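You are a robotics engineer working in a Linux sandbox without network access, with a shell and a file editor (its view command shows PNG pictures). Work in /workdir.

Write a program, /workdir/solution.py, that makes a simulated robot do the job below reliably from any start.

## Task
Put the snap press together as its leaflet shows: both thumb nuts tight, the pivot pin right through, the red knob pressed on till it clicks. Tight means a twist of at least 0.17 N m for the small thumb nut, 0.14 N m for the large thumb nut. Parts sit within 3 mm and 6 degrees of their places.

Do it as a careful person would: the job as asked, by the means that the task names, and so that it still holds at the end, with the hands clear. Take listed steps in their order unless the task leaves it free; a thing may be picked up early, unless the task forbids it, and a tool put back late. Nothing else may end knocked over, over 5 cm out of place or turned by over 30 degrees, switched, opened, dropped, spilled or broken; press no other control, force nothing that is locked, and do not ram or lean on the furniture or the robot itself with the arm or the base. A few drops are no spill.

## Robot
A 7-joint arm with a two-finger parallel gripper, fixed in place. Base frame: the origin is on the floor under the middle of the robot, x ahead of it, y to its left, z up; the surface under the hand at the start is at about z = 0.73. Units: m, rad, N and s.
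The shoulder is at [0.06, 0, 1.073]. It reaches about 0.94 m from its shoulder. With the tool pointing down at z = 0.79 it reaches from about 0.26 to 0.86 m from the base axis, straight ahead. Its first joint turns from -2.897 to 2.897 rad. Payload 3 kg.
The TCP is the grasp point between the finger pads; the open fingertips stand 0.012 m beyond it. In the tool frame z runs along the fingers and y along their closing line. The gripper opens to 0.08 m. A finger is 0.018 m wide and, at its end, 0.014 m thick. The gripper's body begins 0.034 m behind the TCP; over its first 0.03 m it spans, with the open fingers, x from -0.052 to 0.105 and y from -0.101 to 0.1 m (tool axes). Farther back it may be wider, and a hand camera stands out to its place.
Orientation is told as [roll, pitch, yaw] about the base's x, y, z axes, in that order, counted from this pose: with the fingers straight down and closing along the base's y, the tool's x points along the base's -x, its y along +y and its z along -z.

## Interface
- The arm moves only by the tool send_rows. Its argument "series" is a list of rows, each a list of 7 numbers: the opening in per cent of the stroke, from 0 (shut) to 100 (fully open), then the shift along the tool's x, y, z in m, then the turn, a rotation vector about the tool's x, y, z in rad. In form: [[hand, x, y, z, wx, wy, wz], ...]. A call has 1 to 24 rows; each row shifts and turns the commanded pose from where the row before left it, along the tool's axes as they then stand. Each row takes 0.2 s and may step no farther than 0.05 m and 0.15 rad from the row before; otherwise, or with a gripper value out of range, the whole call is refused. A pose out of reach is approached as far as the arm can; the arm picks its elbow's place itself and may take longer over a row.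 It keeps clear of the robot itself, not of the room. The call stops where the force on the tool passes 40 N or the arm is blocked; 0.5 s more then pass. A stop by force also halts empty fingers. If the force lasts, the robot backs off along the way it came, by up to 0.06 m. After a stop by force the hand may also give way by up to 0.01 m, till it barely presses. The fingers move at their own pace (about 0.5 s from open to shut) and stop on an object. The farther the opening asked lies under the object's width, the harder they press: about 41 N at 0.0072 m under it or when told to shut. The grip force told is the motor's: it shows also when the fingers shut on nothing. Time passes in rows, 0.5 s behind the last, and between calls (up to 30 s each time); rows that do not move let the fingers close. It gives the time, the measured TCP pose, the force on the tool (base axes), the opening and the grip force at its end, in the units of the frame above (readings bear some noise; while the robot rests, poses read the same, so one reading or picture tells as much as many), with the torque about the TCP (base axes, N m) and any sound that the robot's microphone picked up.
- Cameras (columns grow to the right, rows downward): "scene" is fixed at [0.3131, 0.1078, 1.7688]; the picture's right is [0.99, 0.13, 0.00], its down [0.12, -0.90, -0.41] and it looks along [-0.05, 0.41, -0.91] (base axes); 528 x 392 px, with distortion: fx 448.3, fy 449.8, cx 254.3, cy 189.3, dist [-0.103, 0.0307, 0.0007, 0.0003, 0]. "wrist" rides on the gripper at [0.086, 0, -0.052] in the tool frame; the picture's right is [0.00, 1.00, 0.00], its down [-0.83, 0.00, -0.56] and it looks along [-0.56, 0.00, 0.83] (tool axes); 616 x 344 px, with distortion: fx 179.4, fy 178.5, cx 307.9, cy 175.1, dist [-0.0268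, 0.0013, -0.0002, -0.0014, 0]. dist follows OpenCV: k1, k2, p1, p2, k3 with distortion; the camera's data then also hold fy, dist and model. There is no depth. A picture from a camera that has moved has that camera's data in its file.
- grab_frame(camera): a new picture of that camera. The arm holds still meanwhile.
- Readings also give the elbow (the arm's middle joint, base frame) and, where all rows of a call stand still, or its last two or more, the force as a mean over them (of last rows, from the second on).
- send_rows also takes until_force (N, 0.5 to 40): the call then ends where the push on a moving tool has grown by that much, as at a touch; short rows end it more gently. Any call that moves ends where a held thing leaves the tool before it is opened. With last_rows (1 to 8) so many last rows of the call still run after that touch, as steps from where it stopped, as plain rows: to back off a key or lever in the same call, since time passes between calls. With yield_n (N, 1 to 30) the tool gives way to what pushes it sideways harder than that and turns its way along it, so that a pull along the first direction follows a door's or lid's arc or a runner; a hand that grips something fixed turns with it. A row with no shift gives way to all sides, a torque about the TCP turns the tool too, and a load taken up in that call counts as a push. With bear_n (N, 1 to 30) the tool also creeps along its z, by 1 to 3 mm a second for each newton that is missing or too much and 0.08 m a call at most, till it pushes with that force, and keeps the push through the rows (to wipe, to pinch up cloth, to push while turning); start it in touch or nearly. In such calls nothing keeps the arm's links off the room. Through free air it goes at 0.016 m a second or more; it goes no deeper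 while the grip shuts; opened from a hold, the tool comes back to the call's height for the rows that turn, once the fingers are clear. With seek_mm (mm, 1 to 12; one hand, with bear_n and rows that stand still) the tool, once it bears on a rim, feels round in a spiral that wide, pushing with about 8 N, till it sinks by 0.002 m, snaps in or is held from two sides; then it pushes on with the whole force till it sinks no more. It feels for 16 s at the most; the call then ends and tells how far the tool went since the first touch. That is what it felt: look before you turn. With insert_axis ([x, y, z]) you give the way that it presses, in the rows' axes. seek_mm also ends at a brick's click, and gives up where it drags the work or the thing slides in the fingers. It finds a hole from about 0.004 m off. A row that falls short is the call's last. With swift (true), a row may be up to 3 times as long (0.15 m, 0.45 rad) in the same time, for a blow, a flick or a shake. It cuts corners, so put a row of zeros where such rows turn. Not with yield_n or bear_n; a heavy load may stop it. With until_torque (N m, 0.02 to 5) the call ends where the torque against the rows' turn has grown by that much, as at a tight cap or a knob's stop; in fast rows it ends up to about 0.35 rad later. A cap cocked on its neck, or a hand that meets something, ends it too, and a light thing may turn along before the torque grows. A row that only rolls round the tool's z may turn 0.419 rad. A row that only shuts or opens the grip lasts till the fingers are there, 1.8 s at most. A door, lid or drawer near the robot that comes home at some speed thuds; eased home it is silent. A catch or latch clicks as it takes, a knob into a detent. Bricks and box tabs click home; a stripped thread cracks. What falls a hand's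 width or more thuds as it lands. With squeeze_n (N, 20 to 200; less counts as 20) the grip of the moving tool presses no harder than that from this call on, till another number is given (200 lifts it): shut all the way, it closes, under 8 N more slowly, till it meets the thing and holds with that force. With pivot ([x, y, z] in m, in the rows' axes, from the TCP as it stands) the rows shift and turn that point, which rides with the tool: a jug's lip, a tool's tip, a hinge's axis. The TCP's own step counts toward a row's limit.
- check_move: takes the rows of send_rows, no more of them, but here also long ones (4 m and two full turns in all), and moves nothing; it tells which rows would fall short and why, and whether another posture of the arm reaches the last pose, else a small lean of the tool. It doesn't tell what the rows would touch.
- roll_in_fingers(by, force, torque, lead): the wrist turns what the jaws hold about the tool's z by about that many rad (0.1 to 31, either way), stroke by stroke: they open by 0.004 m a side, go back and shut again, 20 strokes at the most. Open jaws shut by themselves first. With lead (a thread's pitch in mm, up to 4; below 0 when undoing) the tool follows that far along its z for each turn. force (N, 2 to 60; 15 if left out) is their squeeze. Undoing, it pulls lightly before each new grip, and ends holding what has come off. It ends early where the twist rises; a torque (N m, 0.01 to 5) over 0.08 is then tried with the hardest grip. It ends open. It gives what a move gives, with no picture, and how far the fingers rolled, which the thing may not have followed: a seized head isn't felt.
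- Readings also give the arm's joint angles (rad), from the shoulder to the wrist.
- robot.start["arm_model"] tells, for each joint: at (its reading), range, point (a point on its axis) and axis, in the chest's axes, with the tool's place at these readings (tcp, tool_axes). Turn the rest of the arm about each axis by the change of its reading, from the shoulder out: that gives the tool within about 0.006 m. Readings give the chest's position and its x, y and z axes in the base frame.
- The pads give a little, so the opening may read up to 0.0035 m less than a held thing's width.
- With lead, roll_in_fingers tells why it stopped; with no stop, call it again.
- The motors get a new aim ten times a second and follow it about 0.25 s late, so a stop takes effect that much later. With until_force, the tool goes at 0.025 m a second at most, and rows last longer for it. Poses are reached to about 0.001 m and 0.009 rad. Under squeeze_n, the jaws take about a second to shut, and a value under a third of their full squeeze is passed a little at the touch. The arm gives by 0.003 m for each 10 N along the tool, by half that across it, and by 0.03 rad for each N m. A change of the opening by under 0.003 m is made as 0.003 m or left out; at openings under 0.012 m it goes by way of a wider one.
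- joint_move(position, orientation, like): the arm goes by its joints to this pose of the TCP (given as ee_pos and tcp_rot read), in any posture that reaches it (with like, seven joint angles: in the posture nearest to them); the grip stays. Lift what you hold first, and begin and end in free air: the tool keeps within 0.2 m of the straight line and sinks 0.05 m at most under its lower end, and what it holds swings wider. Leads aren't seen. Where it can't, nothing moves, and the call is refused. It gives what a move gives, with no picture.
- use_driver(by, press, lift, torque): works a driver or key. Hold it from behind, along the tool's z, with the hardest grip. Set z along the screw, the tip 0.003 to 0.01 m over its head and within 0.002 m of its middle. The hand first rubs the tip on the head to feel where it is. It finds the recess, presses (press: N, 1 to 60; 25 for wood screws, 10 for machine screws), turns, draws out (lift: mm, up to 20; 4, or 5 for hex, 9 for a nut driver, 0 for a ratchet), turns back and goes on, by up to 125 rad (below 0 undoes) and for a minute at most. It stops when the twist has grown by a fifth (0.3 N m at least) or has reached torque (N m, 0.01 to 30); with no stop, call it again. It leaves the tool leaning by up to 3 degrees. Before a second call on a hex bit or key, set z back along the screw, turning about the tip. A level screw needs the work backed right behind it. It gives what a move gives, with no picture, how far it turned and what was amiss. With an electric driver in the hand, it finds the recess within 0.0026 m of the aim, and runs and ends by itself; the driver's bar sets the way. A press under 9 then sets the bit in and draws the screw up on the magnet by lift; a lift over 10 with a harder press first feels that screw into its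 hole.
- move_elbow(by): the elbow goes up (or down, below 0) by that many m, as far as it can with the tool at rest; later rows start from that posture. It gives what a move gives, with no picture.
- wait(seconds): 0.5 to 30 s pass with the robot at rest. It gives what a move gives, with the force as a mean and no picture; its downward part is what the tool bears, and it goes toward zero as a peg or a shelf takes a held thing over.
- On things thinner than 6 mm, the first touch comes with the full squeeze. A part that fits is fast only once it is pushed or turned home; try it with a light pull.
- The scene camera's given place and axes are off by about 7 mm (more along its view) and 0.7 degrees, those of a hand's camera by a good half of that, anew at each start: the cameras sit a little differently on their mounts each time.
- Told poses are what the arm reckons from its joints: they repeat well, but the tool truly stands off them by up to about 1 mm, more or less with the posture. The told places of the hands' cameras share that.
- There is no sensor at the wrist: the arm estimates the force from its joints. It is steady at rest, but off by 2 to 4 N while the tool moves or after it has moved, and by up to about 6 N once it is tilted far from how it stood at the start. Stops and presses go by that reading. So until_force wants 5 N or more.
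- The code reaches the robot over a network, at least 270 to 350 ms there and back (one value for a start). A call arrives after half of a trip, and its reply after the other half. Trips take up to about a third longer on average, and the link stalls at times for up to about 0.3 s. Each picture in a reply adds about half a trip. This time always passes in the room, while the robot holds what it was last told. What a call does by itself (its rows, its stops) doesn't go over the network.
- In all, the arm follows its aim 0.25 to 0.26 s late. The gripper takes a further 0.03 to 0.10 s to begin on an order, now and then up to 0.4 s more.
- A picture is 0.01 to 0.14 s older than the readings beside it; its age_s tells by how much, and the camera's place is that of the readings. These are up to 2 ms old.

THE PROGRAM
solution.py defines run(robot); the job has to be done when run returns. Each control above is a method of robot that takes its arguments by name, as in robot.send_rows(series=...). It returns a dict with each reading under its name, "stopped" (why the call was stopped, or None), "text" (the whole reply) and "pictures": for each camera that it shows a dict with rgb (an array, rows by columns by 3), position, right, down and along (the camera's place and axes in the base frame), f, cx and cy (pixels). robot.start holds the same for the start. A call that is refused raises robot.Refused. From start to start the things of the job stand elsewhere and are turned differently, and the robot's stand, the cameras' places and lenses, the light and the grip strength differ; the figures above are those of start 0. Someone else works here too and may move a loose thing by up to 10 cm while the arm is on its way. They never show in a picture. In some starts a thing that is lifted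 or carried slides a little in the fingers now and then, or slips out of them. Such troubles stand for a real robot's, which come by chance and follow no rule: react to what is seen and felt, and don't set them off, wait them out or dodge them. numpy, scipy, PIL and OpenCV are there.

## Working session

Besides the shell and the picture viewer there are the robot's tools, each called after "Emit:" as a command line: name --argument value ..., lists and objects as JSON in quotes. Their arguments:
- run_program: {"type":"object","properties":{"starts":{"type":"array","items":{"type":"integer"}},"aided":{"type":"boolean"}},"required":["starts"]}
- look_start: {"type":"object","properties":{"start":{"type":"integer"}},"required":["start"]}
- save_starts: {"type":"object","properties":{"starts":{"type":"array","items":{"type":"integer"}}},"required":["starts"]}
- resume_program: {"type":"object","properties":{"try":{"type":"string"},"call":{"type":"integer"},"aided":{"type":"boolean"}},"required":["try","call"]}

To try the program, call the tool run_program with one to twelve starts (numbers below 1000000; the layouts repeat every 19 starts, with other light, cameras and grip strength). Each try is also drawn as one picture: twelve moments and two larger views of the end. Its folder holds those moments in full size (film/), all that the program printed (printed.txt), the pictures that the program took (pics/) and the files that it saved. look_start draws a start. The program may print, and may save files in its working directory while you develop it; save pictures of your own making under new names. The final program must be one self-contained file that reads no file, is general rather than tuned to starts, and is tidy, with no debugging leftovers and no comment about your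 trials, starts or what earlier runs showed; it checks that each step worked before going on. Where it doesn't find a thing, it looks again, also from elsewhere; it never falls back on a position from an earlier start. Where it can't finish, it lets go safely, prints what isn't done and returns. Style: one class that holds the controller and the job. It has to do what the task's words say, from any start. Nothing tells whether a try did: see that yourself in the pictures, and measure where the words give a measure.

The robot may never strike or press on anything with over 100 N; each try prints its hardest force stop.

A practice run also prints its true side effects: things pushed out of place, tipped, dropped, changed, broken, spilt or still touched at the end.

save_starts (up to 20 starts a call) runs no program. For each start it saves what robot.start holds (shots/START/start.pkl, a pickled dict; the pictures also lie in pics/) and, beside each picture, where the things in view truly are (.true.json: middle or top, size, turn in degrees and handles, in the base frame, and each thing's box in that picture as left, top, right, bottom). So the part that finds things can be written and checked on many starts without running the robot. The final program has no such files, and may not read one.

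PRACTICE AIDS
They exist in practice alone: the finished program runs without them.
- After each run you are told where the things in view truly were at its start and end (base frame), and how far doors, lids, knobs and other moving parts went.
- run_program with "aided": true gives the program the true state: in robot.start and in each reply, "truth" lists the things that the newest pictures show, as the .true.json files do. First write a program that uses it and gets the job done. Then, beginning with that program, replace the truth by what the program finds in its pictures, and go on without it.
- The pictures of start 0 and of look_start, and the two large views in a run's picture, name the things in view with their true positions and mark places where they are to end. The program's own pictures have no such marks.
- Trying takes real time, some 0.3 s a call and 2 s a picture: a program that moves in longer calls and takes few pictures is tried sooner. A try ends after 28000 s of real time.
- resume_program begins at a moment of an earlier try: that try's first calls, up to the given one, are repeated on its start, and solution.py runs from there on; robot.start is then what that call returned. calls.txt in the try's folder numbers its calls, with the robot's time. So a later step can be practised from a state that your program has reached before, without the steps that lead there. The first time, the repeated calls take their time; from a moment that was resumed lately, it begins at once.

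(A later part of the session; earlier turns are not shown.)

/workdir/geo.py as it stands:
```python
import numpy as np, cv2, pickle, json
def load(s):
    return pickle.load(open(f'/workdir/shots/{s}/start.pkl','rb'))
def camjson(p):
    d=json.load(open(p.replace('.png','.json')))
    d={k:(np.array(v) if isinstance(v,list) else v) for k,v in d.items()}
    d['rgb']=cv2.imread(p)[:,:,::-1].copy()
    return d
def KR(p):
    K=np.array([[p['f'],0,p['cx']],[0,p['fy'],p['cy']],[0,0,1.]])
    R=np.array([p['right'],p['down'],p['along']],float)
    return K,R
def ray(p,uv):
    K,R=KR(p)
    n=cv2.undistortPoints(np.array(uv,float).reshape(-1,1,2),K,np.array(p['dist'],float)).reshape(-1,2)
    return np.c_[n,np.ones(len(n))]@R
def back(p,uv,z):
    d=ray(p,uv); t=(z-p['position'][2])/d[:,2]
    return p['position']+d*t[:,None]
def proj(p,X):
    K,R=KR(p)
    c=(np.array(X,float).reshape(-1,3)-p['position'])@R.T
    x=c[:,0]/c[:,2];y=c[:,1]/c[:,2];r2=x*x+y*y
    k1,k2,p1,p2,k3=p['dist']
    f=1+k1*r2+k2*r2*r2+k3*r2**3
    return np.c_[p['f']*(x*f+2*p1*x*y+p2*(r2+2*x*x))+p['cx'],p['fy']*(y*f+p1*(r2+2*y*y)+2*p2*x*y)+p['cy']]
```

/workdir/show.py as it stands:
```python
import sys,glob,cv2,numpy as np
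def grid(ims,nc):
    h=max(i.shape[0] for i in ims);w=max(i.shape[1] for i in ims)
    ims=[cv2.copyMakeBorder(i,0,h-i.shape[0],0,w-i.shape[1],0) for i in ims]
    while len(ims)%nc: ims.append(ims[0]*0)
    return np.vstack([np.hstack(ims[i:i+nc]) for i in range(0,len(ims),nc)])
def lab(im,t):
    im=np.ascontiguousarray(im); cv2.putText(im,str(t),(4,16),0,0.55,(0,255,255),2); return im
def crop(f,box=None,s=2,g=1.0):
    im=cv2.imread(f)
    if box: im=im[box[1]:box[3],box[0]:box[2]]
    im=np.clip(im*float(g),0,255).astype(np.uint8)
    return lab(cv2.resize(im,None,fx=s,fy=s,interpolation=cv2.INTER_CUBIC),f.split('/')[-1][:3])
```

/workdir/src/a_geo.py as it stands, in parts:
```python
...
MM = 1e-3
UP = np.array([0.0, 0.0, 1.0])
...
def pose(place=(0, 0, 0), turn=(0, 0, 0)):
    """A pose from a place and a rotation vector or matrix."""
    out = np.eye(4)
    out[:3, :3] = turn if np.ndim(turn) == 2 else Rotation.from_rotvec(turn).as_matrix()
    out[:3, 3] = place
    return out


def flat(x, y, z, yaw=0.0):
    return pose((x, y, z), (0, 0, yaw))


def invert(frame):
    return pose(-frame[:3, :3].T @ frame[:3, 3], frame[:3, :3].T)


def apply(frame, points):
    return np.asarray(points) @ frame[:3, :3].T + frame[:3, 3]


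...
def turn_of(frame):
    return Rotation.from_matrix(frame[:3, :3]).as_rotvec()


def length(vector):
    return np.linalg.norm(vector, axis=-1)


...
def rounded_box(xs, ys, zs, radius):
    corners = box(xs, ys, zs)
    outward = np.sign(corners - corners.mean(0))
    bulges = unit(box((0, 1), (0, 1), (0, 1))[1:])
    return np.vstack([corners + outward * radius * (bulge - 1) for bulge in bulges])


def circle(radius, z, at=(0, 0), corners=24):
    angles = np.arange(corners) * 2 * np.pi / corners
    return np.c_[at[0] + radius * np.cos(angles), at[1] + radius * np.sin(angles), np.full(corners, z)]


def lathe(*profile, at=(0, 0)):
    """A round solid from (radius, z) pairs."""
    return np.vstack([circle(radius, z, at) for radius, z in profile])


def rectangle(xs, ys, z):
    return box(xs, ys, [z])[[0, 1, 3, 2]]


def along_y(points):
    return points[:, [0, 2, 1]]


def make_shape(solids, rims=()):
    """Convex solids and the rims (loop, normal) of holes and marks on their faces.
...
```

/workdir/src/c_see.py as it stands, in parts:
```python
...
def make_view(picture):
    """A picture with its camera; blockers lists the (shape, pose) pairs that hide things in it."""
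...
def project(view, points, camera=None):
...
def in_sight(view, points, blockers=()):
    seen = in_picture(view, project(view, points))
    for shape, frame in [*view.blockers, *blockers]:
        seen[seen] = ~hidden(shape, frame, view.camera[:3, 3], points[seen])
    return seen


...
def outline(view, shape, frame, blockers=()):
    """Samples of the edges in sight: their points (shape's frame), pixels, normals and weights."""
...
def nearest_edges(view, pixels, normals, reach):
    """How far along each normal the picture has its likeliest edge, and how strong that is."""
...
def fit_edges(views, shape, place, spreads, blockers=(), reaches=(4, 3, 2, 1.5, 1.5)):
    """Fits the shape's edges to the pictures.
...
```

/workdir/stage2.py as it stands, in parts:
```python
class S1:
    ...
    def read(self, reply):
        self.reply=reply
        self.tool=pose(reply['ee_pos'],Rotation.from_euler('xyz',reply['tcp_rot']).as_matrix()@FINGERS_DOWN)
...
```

View /workdir/v/a.png

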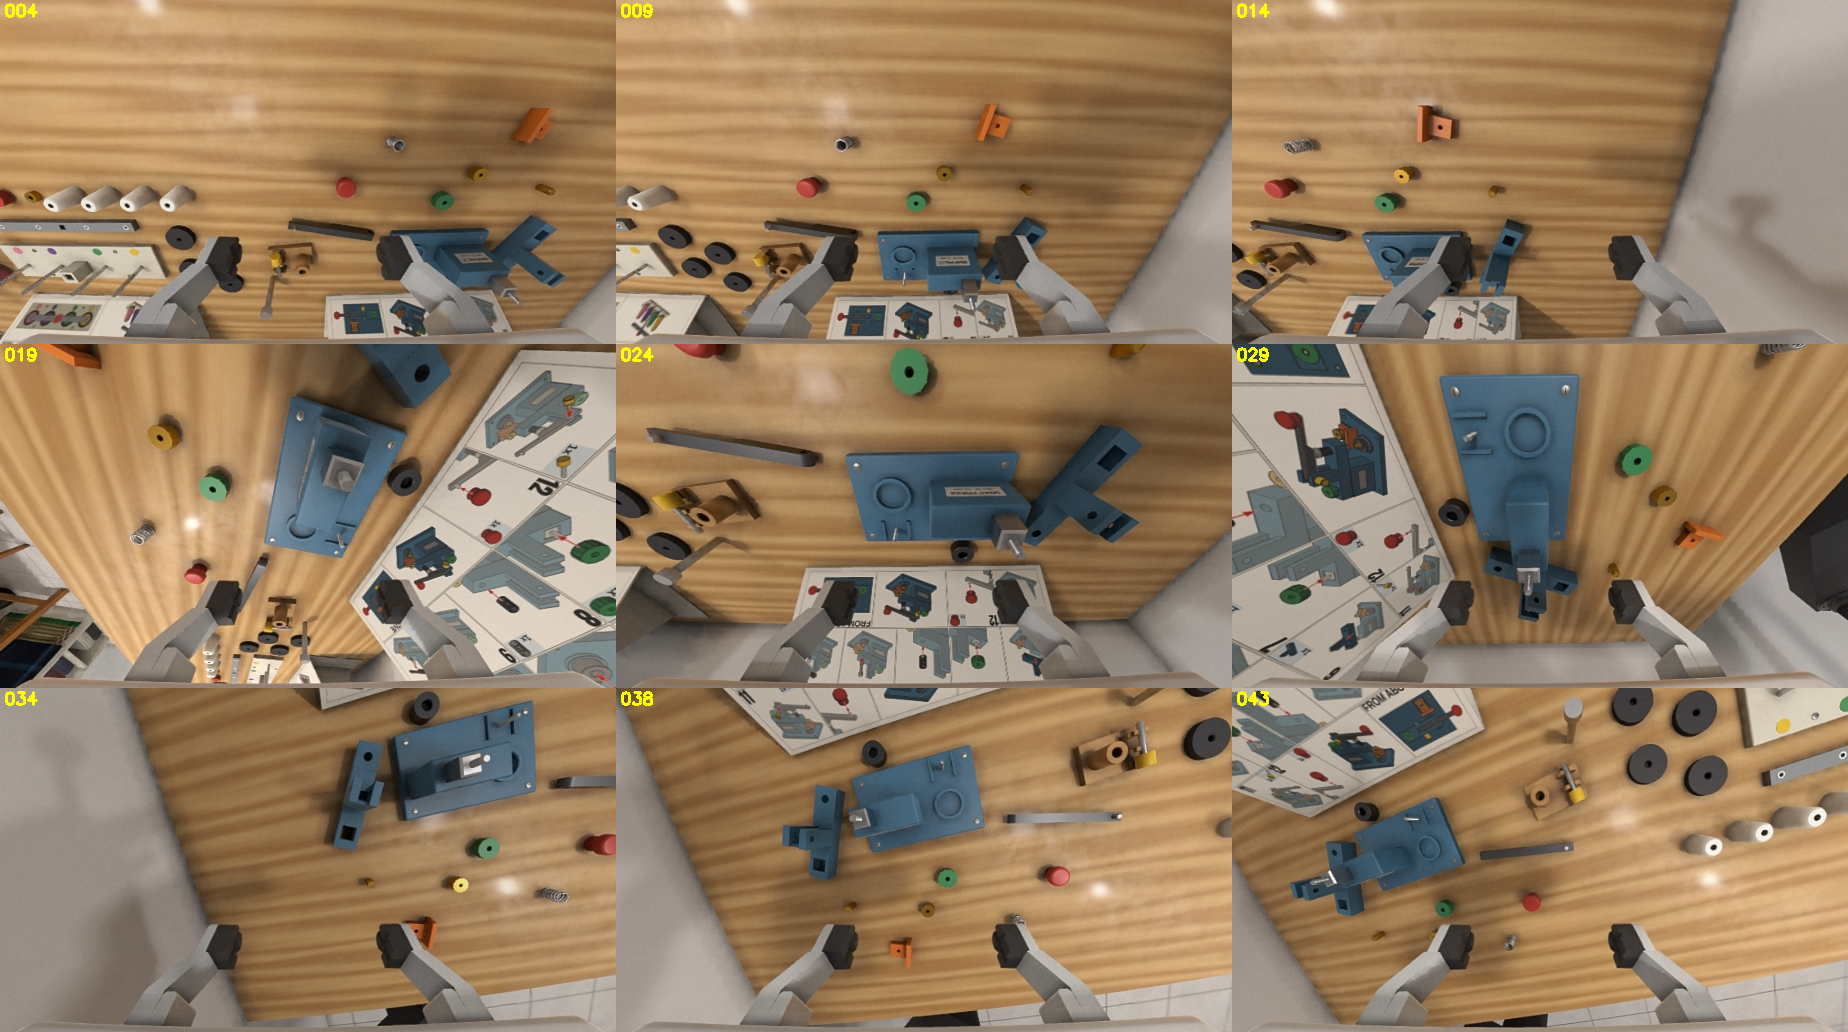

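```bash
cd /workdir && cat > src/b_parts.py <<'EOF'


def drum(radius, low, high, bevel=0.0, at=(0, 0)):
    return lathe((radius - bevel, low), (radius, low + bevel), (radius, high - bevel), (radius - bevel, high), at=at)


def both_faces(loop, low, high, turn=lambda points: points):
    """The rims of a hole that goes through from one height to another."""
    return [(turn(loop + [0, 0, z]), turn(UP[None] * side)[0]) for z, side in ((low, -1), (high, 1))]


BASE = make_shape(
    [rounded_box((-150, 50), (-50, 80), (-2, 14), 3), rounded_box((-140.3, -47.1), (-20, 20), (5, 80), 3),
     np.vstack([box((-126, -104), (-11, 11), (70, 104.7)), box((-123.2, -106.8), (-8.2, 8.2), [107.5])]),
     lathe((4, 95), (4, 123.3), (2, 125.3), at=(-115, 0)), drum(23.7, 10, 18.4),
     lathe((3, 10), (3, 39.5), (1, 41.5), at=(0, 56))],
    [(circle(19.1, 18.4), UP), (along_y(rectangle((-123.8, -63.3), (38, 60.5), -20)), (0, -1, 0))])
LEAFLET = make_shape([np.vstack([box((-283, 137), (146, 339), [0]), box((-283, 137), [292], [262])])])
STAND = make_shape([box((-71, 19), (-17, 43), (0, 6)), drum(15, 0, 46, at=(-44, 13)),
                    box((-12, 12), (5, 11), (0, 32)), box((-12, 12), (28, 34), (0, 32))])
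FINGER = make_shape([box((-9, 9), (0, 15), (-6, 12)),
                     np.vstack([box((-9, 9), (7, 15), [-5]), box((-11, 11), (10, 27), (-25, -40))])])

SHAPES = dict(
    holder=make_shape([drum(18, 0, 18)], [(circle(7.3, 18), UP)]),
    die=make_shape([drum(7, 0, 22, 1)]),
    guide=make_shape([box((-26, 26), (-25.7, -18.3), (0, 25.7)), box((-15, 15), (-20, 16), (0, 12))],
                     both_faces(circle(3.5, 0), 0, 12)),
    small=make_shape([drum(12.4, 3, 18), drum(8, 0, 4)], both_faces(circle(3.2, 0), 0, 18)),
    head=make_shape([box((-140, 20), (-18, 18), (0, 28)), box((-76, -47), (-18, -7.6), (20, 88)),
                     box((-76, -47), (7.6, 18), (20, 88))],
                    both_faces(circle(6.25, 0), 0, 28) + both_faces(rectangle((-126.2, -103.8), (-11.2, 11.2), 0), 0, 28)
                    + both_faces(circle(4.3, 0, (-60, 76)), -18, 18, along_y)),
    large=make_shape([drum(16.8, 3, 18), drum(10, 0, 4)], both_faces(circle(4, 0), 0, 18)),
    spring=make_shape([drum(9.5, 0, 26)]),
    ram=make_shape([drum(6, 0, 74), drum(11, 72, 84)]),
    lever=make_shape([np.vstack([along_y(drum(10, -7, 7, at=(0, 10))), box([75], (-7, 7), [0]), box([88], (-7, 7), (13, 20))]),
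                      box((80, 160), (-7, 7), (13, 20)), drum(4, 15, 30.5, at=(148, 0))],
                     both_faces(circle(4.25, 0, (0, 10)), -7, 7, along_y)),
    pin=make_shape([drum(10, -17.5, 0, 1), lathe((3.9, -1), (3.9, 41), (1.5, 44))]),
    knob=make_shape([drum(12.7, 0, 16), lathe((17, 14.6), (17, 22.1), (16, 24.5), (13.6, 25.5))]))
EOF
cat > dev.py <<'EOF'
import os
os.environ['OMP_NUM_THREADS']=os.environ['OPENBLAS_NUM_THREADS']='1'
import sys,glob,json,pickle,time
for f in sorted(glob.glob('/workdir/src/*.py')): exec(compile(open(f).read(),f,'exec'))
from show import grid,lab
from geo import camjson
np.set_printoptions(precision=2,suppress=True,linewidth=170)
NAMES={'holder':'die holder','die':'lower die','guide':'hem guide','small':'small thumb nut','head':'press head','large':'large thumb nut','spring':'return spring','ram':'press ram','lever':'press lever','pin':'pivot pin','knob':'palm knob'}
def truth(s): return {t['name']:t for t in json.load(open(f'/workdir/shots/{s%19}/pics/000_scene.true.json'))['things']}
def draw(view,items,scale=3,box=None,pad=25,gain=1.0,size=None):
    if box is None:
        px=np.vstack([project(view,apply(F,np.vstack(S.corners))) for S,F in items[:1]])
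        box=(*np.maximum(px.min(0)-pad,0).astype(int),*np.minimum(px.max(0)+pad,view.image.shape[1::-1]).astype(int))
    im=np.clip(view.image[box[1]:box[3],box[0]:box[2],::-1]*gain,0,255).astype(np.uint8)
    if im.size==0: return np.zeros((10,10,3),np.uint8)
    if size: scale=size/max(im.shape[:2])
    im=cv2.resize(im,None,fx=scale,fy=scale,interpolation=cv2.INTER_CUBIC)
    for S,F in items:
        for p in outline(view,S,F,[it for it in items if it[1] is not F])[1]:
            q=(p-box[:2]+.5)*scale-.5
            cv2.circle(im,(int(q[0]*8),int(q[1]*8)),6,(255,0,255),-1,cv2.LINE_AA,3)
    return im
def fingers(tool,width):
    return [(FINGER,tool@flat(0,0,0,a)@flat(0,width/2,0)) for a in (0,np.pi)]+[(PALM,tool)]
PALM=make_shape([box((-22,22),(-101,101),(-34,-90))])
EOF
cat > t1.py <<'EOF'
exec(open('dev.py').read())
for s in (0,3,4,9,13,17):
    T,out=pickle.load(open(f'runs/008_start{s}/survey.pkl','rb'))
    for mode in ('told','reading'):
        views=[make_view(p) for p,_,_ in out]
        M0=pose((.0864,0,-.0524),np.mean([turn_of(invert(t)@v.told) for v,(_,t,_) in zip(views,out)],0))
        for v,(_,tool,w) in zip(views,out):
            v.blockers=fingers(tool,w)
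            if mode=='reading': v.told=tool@M0
        def place(x): return T@pose(x[:3],x[3:6]),[v.told@pose(x[6:9],x[9:]) for v in views]
        t=time.time()
        x,sup=fit_edges(views,BASE,place,[.02,.02,.01,.003,.003,.1]+[.004]*3+[.01]*3,reaches=(14,10,8,6,4,3,2,1.5,1.5))
        F=place(x)[0]
        res=[]
        for v in views:
            pts,px,n,w=outline(v,BASE,F);m,st=nearest_edges(v,px,n,1.5);res.append(np.median(abs(m[st>10])) if (st>10).any() else 0)
        print(s,mode,'base',F[:3,3]*1000,turn_of(F)*1000,'mount',(M0[:3,:3]@x[6:9])*1000,x[9:]*1000,'sup %.2f'%sup,np.array(res),'%.1fs'%(time.time()-t))
        if mode=='told': pickle.dump((F,views),open(f'fit{s}.pkl','wb'))
EOF
python t1.py
```

```text
0 told base [488.39 537.01 730.85] [   0.01    1.27 -784.49] mount [-5.19 -0.52  5.25] [ 8.78  6.54 -3.52] sup 0.85 [0.38 0.28 0.44 0.2  0.31 0.17 0.25 0.16 0.28] 1.3s
0 reading base [487.99 537.91 730.22] [   0.31    0.92 -783.72] mount [-5.06 -0.48  6.11] [ 7.84  6.58 -4.18] sup 0.82 [0.41 0.32 0.48 0.17 0.2  0.19 0.24 0.28 0.22] 1.3s
3 told base [558.89 536.13 730.31] [  -0.71    1.22 -785.41] mount [-1.97 -0.68  2.62] [ 3.98  4.16 -2.72] sup 0.82 [0.51 0.35 0.44 0.2  0.32 0.16 0.25 0.2  0.24] 1.3s
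3 reading base [558.6  537.32 729.57] [  -1.14    1.78 -785.92] mount [-1.87 -0.71  3.46] [ 3.43  4.34 -2.02] sup 0.82 [0.42 0.31 0.46 0.2  0.3  0.16 0.24 0.16 0.28] 1.3s
4 told base [628.3  466.45 730.63] [  -0.76   -0.57 -785.35] mount [-2.37 -1.53 -3.14] [-4.77  0.88 -7.02] sup 0.80 [0.28 0.38 0.41 0.25 0.24 0.2  0.24 0.22 0.23] 1.3s
4 reading base [629.37 466.96 730.99] [   0.08   -0.14 -784.5 ] mount [-2.54 -1.21 -3.57] [-4.02  0.26 -7.64] sup 0.80 [0.36 0.34 0.49 0.27 0.25 0.22 0.28 0.24 0.25] 1.3s
9 told base [674.05 -14.82 731.2 ] [   -1.06    -0.68 -1571.42] mount [ 3.91  0.59 -2.01] [-3.03 -1.57  3.18] sup 0.86 [0.21 0.41 0.4  0.2  0.22 0.19 0.19 0.18 0.23] 1.4s
9 reading base [675.08 -15.26 730.75] [   -0.19    -0.92 -1572.21] mount [ 3.96  0.93 -1.52] [-3.23 -2.23  3.35] sup 0.87 [0.3  0.29 0.38 0.18 0.3  0.16 0.2  0.14 0.21] 1.3s
13 told base [594.4  432.29 731.42] [   0.01   -0.24 -783.25] mount [ 4.16 -1.25  0.13] [-1.48  9.25 -1.25] sup 0.88 [0.22 0.24 0.39 0.27 0.21 0.18 0.21 0.25 0.27] 1.3s
13 reading base [593.69 432.28 731.22] [   0.64    0.39 -782.77] mount [ 3.94 -1.57  0.37] [-0.83  9.98 -1.42] sup 0.88 [0.26 0.24 0.41 0.26 0.21 0.16 0.21 0.21 0.39] 1.3s
17 told base [593.84 501.39 731.5 ] [   1.15    0.32 -785.3 ] mount [-6.86  0.08  8.34] [-2.42 -2.22 -0.78] sup 0.85 [0.24 0.27 0.43 0.26 0.26 0.19 0.28 0.2  0.31] 1.3s
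17 reading base [594.23 502.09 730.16] [   0.52    1.62 -785.88] mount [-6.95  0.17  9.56] [-2.35 -2.32  0.05] sup 0.86 [0.34 0.33 0.36 0.24 0.24 0.18 0.27 0.2  0.3 ] 1.4s
```

```bash
cd /workdir && cat > t2.py <<'EOF'
exec(open('dev.py').read())
F,views=pickle.load(open('fit9.pkl','rb'))
cv2.imwrite('v/a.png',grid([lab(draw(v,[(BASE,F)],size=600,pad=8,gain=1.4),i) for i,v in enumerate(views) if i in (1,2,3,4,5,7)],3))
EOF
python t2.py
```

```text
(no output)
```

View /workdir/v/a.png

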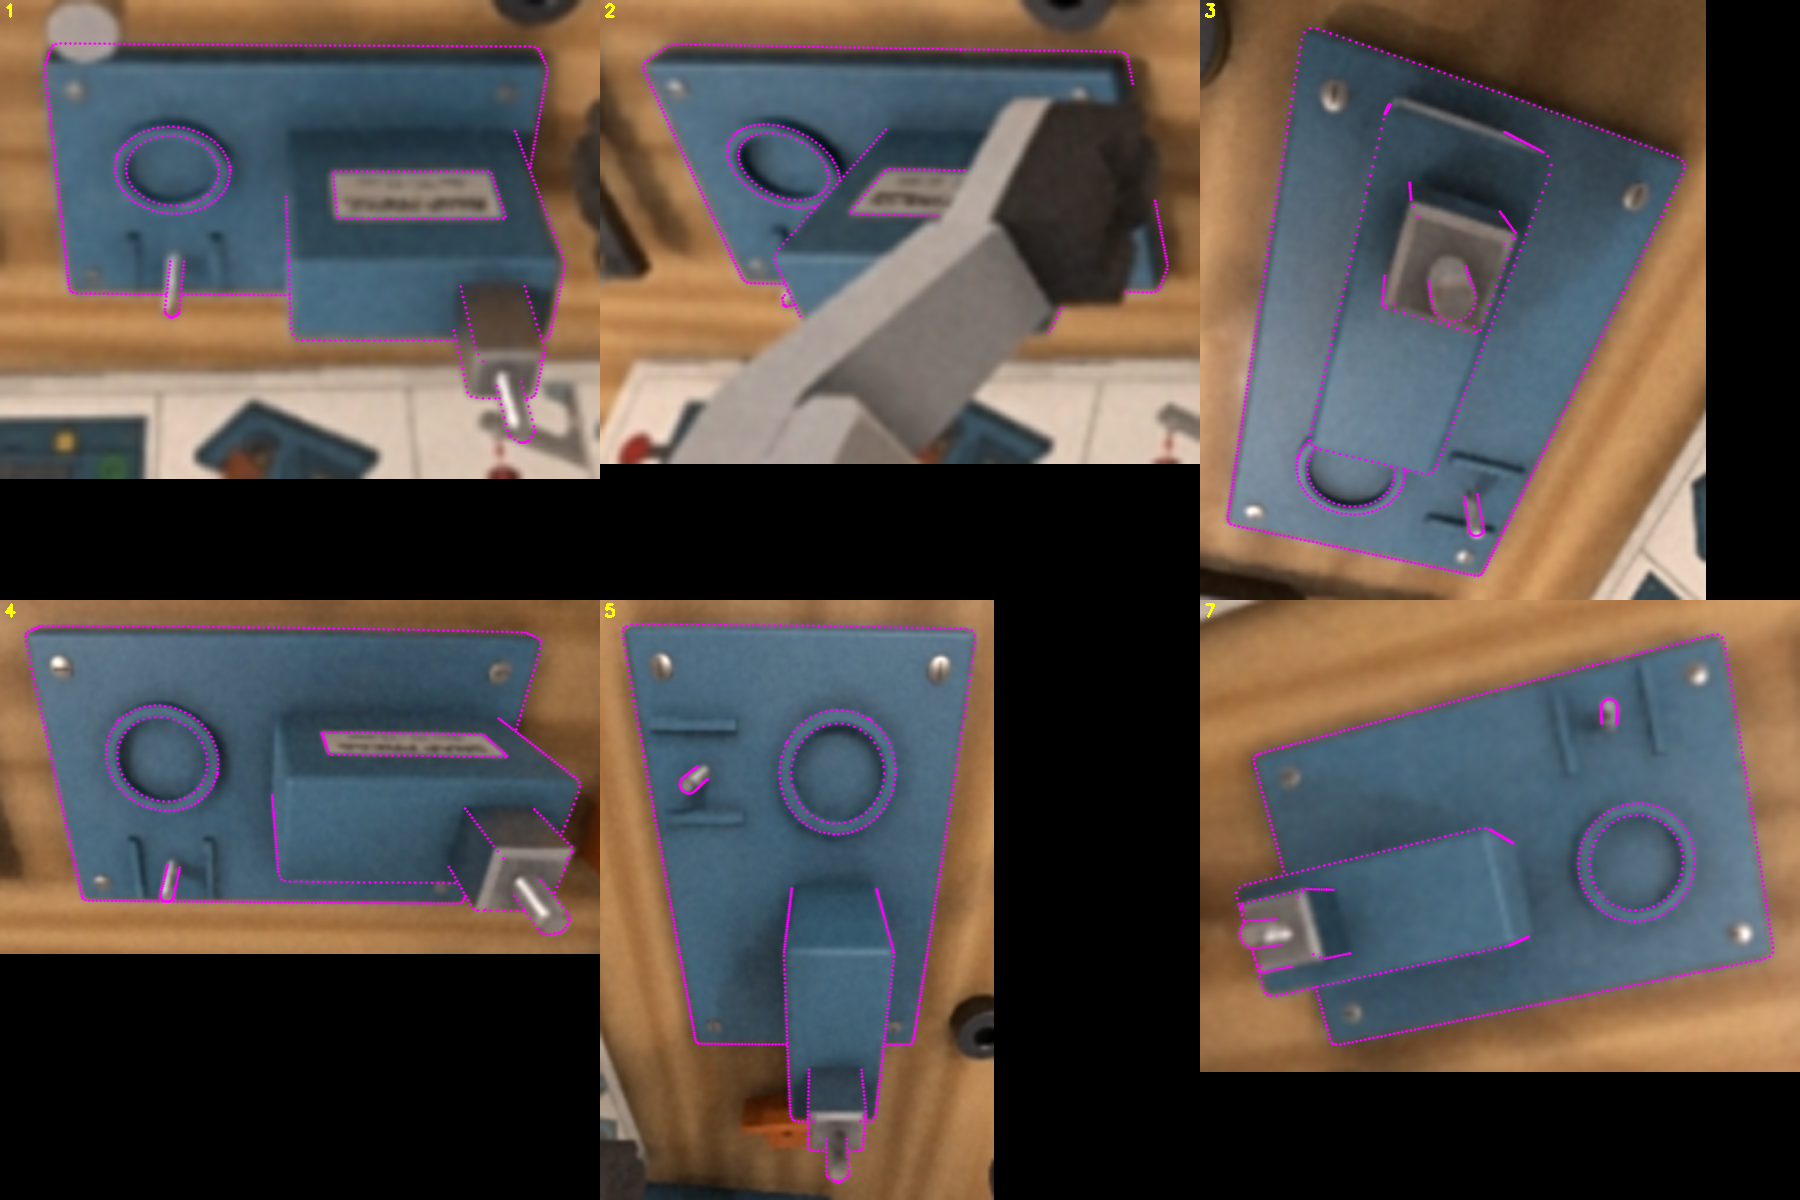

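```bash
cd /workdir && cat > t1.py <<'EOF'
exec(open('dev.py').read())
for s in (0,3,4,9,13,17):
    T,out=pickle.load(open(f'runs/008_start{s}/survey.pkl','rb'))
    for g in (1,1.5,2.2):
        views=[make_view(p) for p,_,_ in out]
        M0=pose((.0864,0,-.0524),np.mean([turn_of(invert(t)@v.told) for v,(_,t,_) in zip(views,out)],0))
        for v,(p,tool,w) in zip(views,out):
            v.blockers=fingers(tool,w)
            v.image=cv2.GaussianBlur((100/g*(p['rgb']/100)**g).astype(np.float32),(0,0),.6)
        def place(x): return T@pose(x[:3],x[3:6]),[v.told@pose(x[6:9],x[9:]) for v in views]
        x,sup=fit_edges(views,BASE,place,[.02,.02,.01,.003,.003,.1]+[.004]*3+[.01]*3,reaches=(14,10,8,6,4,3,2,1.5,1.5))
        F=place(x)[0]
        res=[]
        for v in views:
            pts,px,n,w=outline(v,BASE,F);m,st=nearest_edges(v,px,n,1.5);res.append(np.median(abs(m[st>10])) if (st>10).any() else 0)
        print(s,g,'base',F[:3,3]*1000,turn_of(F)*1000,'mount',(M0[:3,:3]@x[6:9])*1000,x[9:]*1000,'sup %.2f'%sup,np.array(res))
EOF
python t1.py
```

```text
0 1 base [488.39 537.01 730.85] [   0.01    1.27 -784.49] mount [-5.19 -0.52  5.25] [ 8.78  6.54 -3.52] sup 0.85 [0.38 0.28 0.44 0.2  0.31 0.17 0.25 0.16 0.28]
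0 1.5 base [488.42 536.97 731.19] [  -0.16    0.85 -784.14] mount [-5.25 -0.52  4.91] [ 9.31  6.61 -3.63] sup 0.83 [0.33 0.26 0.4  0.23 0.27 0.16 0.28 0.19 0.32]
0 2.2 base [488.41 536.9  731.49] [  -0.33    0.42 -783.95] mount [-5.31 -0.51  4.64] [ 9.78  6.68 -3.8 ] sup 0.74 [0.21 0.23 0.32 0.33 0.18 0.19 0.31 0.25 0.35]
3 1 base [558.89 536.13 730.31] [  -0.71    1.22 -785.41] mount [-1.97 -0.68  2.62] [ 3.98  4.16 -2.72] sup 0.82 [0.51 0.35 0.44 0.2  0.32 0.16 0.25 0.2  0.24]
3 1.5 base [558.92 536.12 730.66] [   0.3     0.58 -785.49] mount [-2.02 -0.66  2.36] [ 4.33  4.15 -2.78] sup 0.85 [0.4  0.32 0.42 0.22 0.28 0.16 0.28 0.22 0.24]
3 2.2 base [558.94 536.09 730.98] [   1.59    0.09 -785.81] mount [-2.06 -0.62  2.2 ] [ 4.45  4.09 -2.81] sup 0.84 [0.29 0.27 0.33 0.27 0.24 0.2  0.35 0.26 0.22]
4 1 base [628.3  466.45 730.63] [  -0.76   -0.57 -785.35] mount [-2.37 -1.53 -3.14] [-4.77  0.88 -7.02] sup 0.80 [0.28 0.38 0.41 0.25 0.24 0.2  0.24 0.22 0.23]
4 1.5 base [628.35 466.46 730.88] [   0.06   -0.8  -785.26] mount [-2.39 -1.54 -3.4 ] [-4.49  0.96 -7.06] sup 0.79 [0.23 0.34 0.36 0.3  0.23 0.2  0.27 0.26 0.21]
4 2.2 base [628.4  466.46 731.16] [   0.96   -1.08 -785.21] mount [-2.4  -1.53 -3.63] [-4.42  1.   -7.16] sup 0.74 [0.17 0.28 0.28 0.34 0.19 0.18 0.37 0.33 0.21]
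9 1 base [674.05 -14.82 731.2 ] [   -1.06    -0.68 -1571.42] mount [ 3.91  0.59 -2.01] [-3.03 -1.57  3.18] sup 0.86 [0.21 0.41 0.4  0.2  0.22 0.19 0.19 0.18 0.23]
9 1.5 base [674.06 -14.85 731.41] [   -0.8     -0.89 -1571.33] mount [ 3.92  0.57 -2.18] [-2.98 -1.47  3.21] sup 0.85 [0.21 0.37 0.38 0.22 0.21 0.17 0.2  0.21 0.21]
9 2.2 base [674.05 -14.88 731.57] [   -0.48    -1.16 -1571.3 ] mount [ 3.96  0.57 -2.23] [-3.17 -1.37  3.21] sup 0.81 [0.22 0.31 0.38 0.29 0.18 0.19 0.22 0.26 0.24]
13 1 base [594.4  432.29 731.42] [   0.01   -0.24 -783.25] mount [ 4.16 -1.25  0.13] [-1.48  9.25 -1.25] sup 0.88 [0.22 0.24 0.39 0.27 0.21 0.18 0.21 0.25 0.27]
13 1.5 base [594.43 432.26 731.57] [  -0.05   -0.8  -783.14] mount [ 4.2  -1.25  0.03] [-1.5   9.31 -1.23] sup 0.87 [0.19 0.24 0.34 0.27 0.2  0.19 0.22 0.27 0.26]
13 2.2 base [594.46 432.22 731.73] [   0.01   -1.35 -783.05] mount [ 4.21 -1.24 -0.07] [-1.47  9.32 -1.23] sup 0.85 [0.22 0.24 0.29 0.27 0.2  0.21 0.25 0.3  0.27]
17 1 base [593.84 501.39 731.5 ] [   1.15    0.32 -785.3 ] mount [-6.86  0.08  8.34] [-2.42 -2.22 -0.78] sup 0.85 [0.24 0.27 0.43 0.26 0.26 0.19 0.28 0.2  0.31]
17 1.5 base [593.85 501.38 731.61] [   1.27    0.13 -785.32] mount [-6.89  0.09  8.24] [-2.17 -2.22 -0.74] sup 0.84 [0.22 0.27 0.41 0.28 0.24 0.17 0.32 0.22 0.31]
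17 2.2 base [593.85 501.35 731.61] [   1.19    0.05 -785.31] mount [-6.93  0.1   8.23] [-1.94 -2.29 -0.72] sup 0.81 [0.21 0.28 0.41 0.32 0.2  0.22 0.35 0.29 0.33]
```

```bash
cd /workdir && cat > t3.py <<'EOF'
exec(open('dev.py').read())
MID={'guide':(0,-4.85,0),'head':(-60,0,0),'lever':(75,0,0)}
def true_pose(s,k,z=.73):
    t=truth(s)[NAMES[k]];F=flat(*t['centre'][:2],t['foot_top_z'][0]-.73+z,np.radians(t['yaw']))
    if k=='pin': return F@pose((0,-.01325,.01),(-np.pi/2,0,0))
    return F@pose(-np.array(MID.get(k,(0,0,0)))*MM)
if __name__=='__main__':
    F,views=pickle.load(open('fit9.pkl','rb'))
    C=invert(views[0].told)@views[0].camera;M=pose((.0864,0,-.0524),(-.468,-.468,1.517))
    near=[]
    for f in sorted(glob.glob('runs/005_start9/pics/*wrist.png')):
        v=make_view(camjson(f));v.camera=v.told@C;v.blockers=fingers(v.told@invert(M),.08);near.append(v)
    tiles=[];things={k:true_pose(9,k,F[2,3]) for k in SHAPES}
    for k,S in SHAPES.items():
        P=things[k];vs=[v for v in near+views if length(v.camera[:3,3]-apply(P,S.middle))<.26 and in_sight(v,apply(P,S.skin)).mean()>.7]
        cams=[v.camera for v in vs]
        bl=[(BASE,F)]+[(SHAPES[j],things[j]) for j in SHAPES if j!=k]
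        x,sup=fit_edges(vs,S,lambda x:(P@pose(x[:3],x[3:]),cams),[.003]*3+[.002,.002,.03 if k in MID else 1e-6],bl)
        Q=things[k]=P@pose(x[:3],x[3:])
        print(k,len(vs),(Q[:3,3]-P[:3,3])*1000,x[3:]*1000,'%.2f'%sup)
        vs.sort(key=lambda v:length(v.camera[:3,3]-apply(P,S.middle)))
        tiles.append([lab(draw(v,[(S,Q)],size=370,pad=6,gain=1.5),k) for v in vs[:5]])
    pickle.dump((F,near+views,things),open('near9.pkl','wb'))
    cv2.imwrite('v/a.png',grid(sum([t[:5] for t in tiles[:4]],[]),5));cv2.imwrite('v/b.png',grid(sum([t[:5] for t in tiles[4:8]],[]),5));cv2.imwrite('v/c.png',grid(sum([t[:5] for t in tiles[8:]],[]),5))
EOF
python t3.py
```

```text
holder 7 [-0.39  0.11 -0.04] [ 1.45  0.29 -0.  ] 0.79
die 6 [-0.5   0.64 -0.36] [0.28 0.32 0.  ] 0.91
guide 4 [-0.57  0.16 -0.65] [-0.2   0.18 -5.4 ] 0.90
small 5 [-0.6   0.77 -0.55] [0.56 0.22 0.  ] 0.81
head 4 [ 0.54  0.13 -0.52] [ 0.31  1.35 -3.89] 0.85
large 8 [-0.69  0.68 -0.37] [0.48 0.06 0.  ] 0.82
spring 5 [-0.3   0.29  0.07] [-0.36  0.25  0.  ] 0.55
ram 4 [-1.04  0.19 -0.83] [ 0.31 -0.3  -0.  ] 0.81
lever 10 [-0.44  0.65 -0.42] [-0.25  1.39 -6.34] 0.89
pin 5 [-0.53 -0.09 -0.56] [0.59 3.01 0.  ] 0.70
knob 4 [-0.25  0.12 -0.6 ] [-0.67 -0.14  0.  ] 0.77
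```

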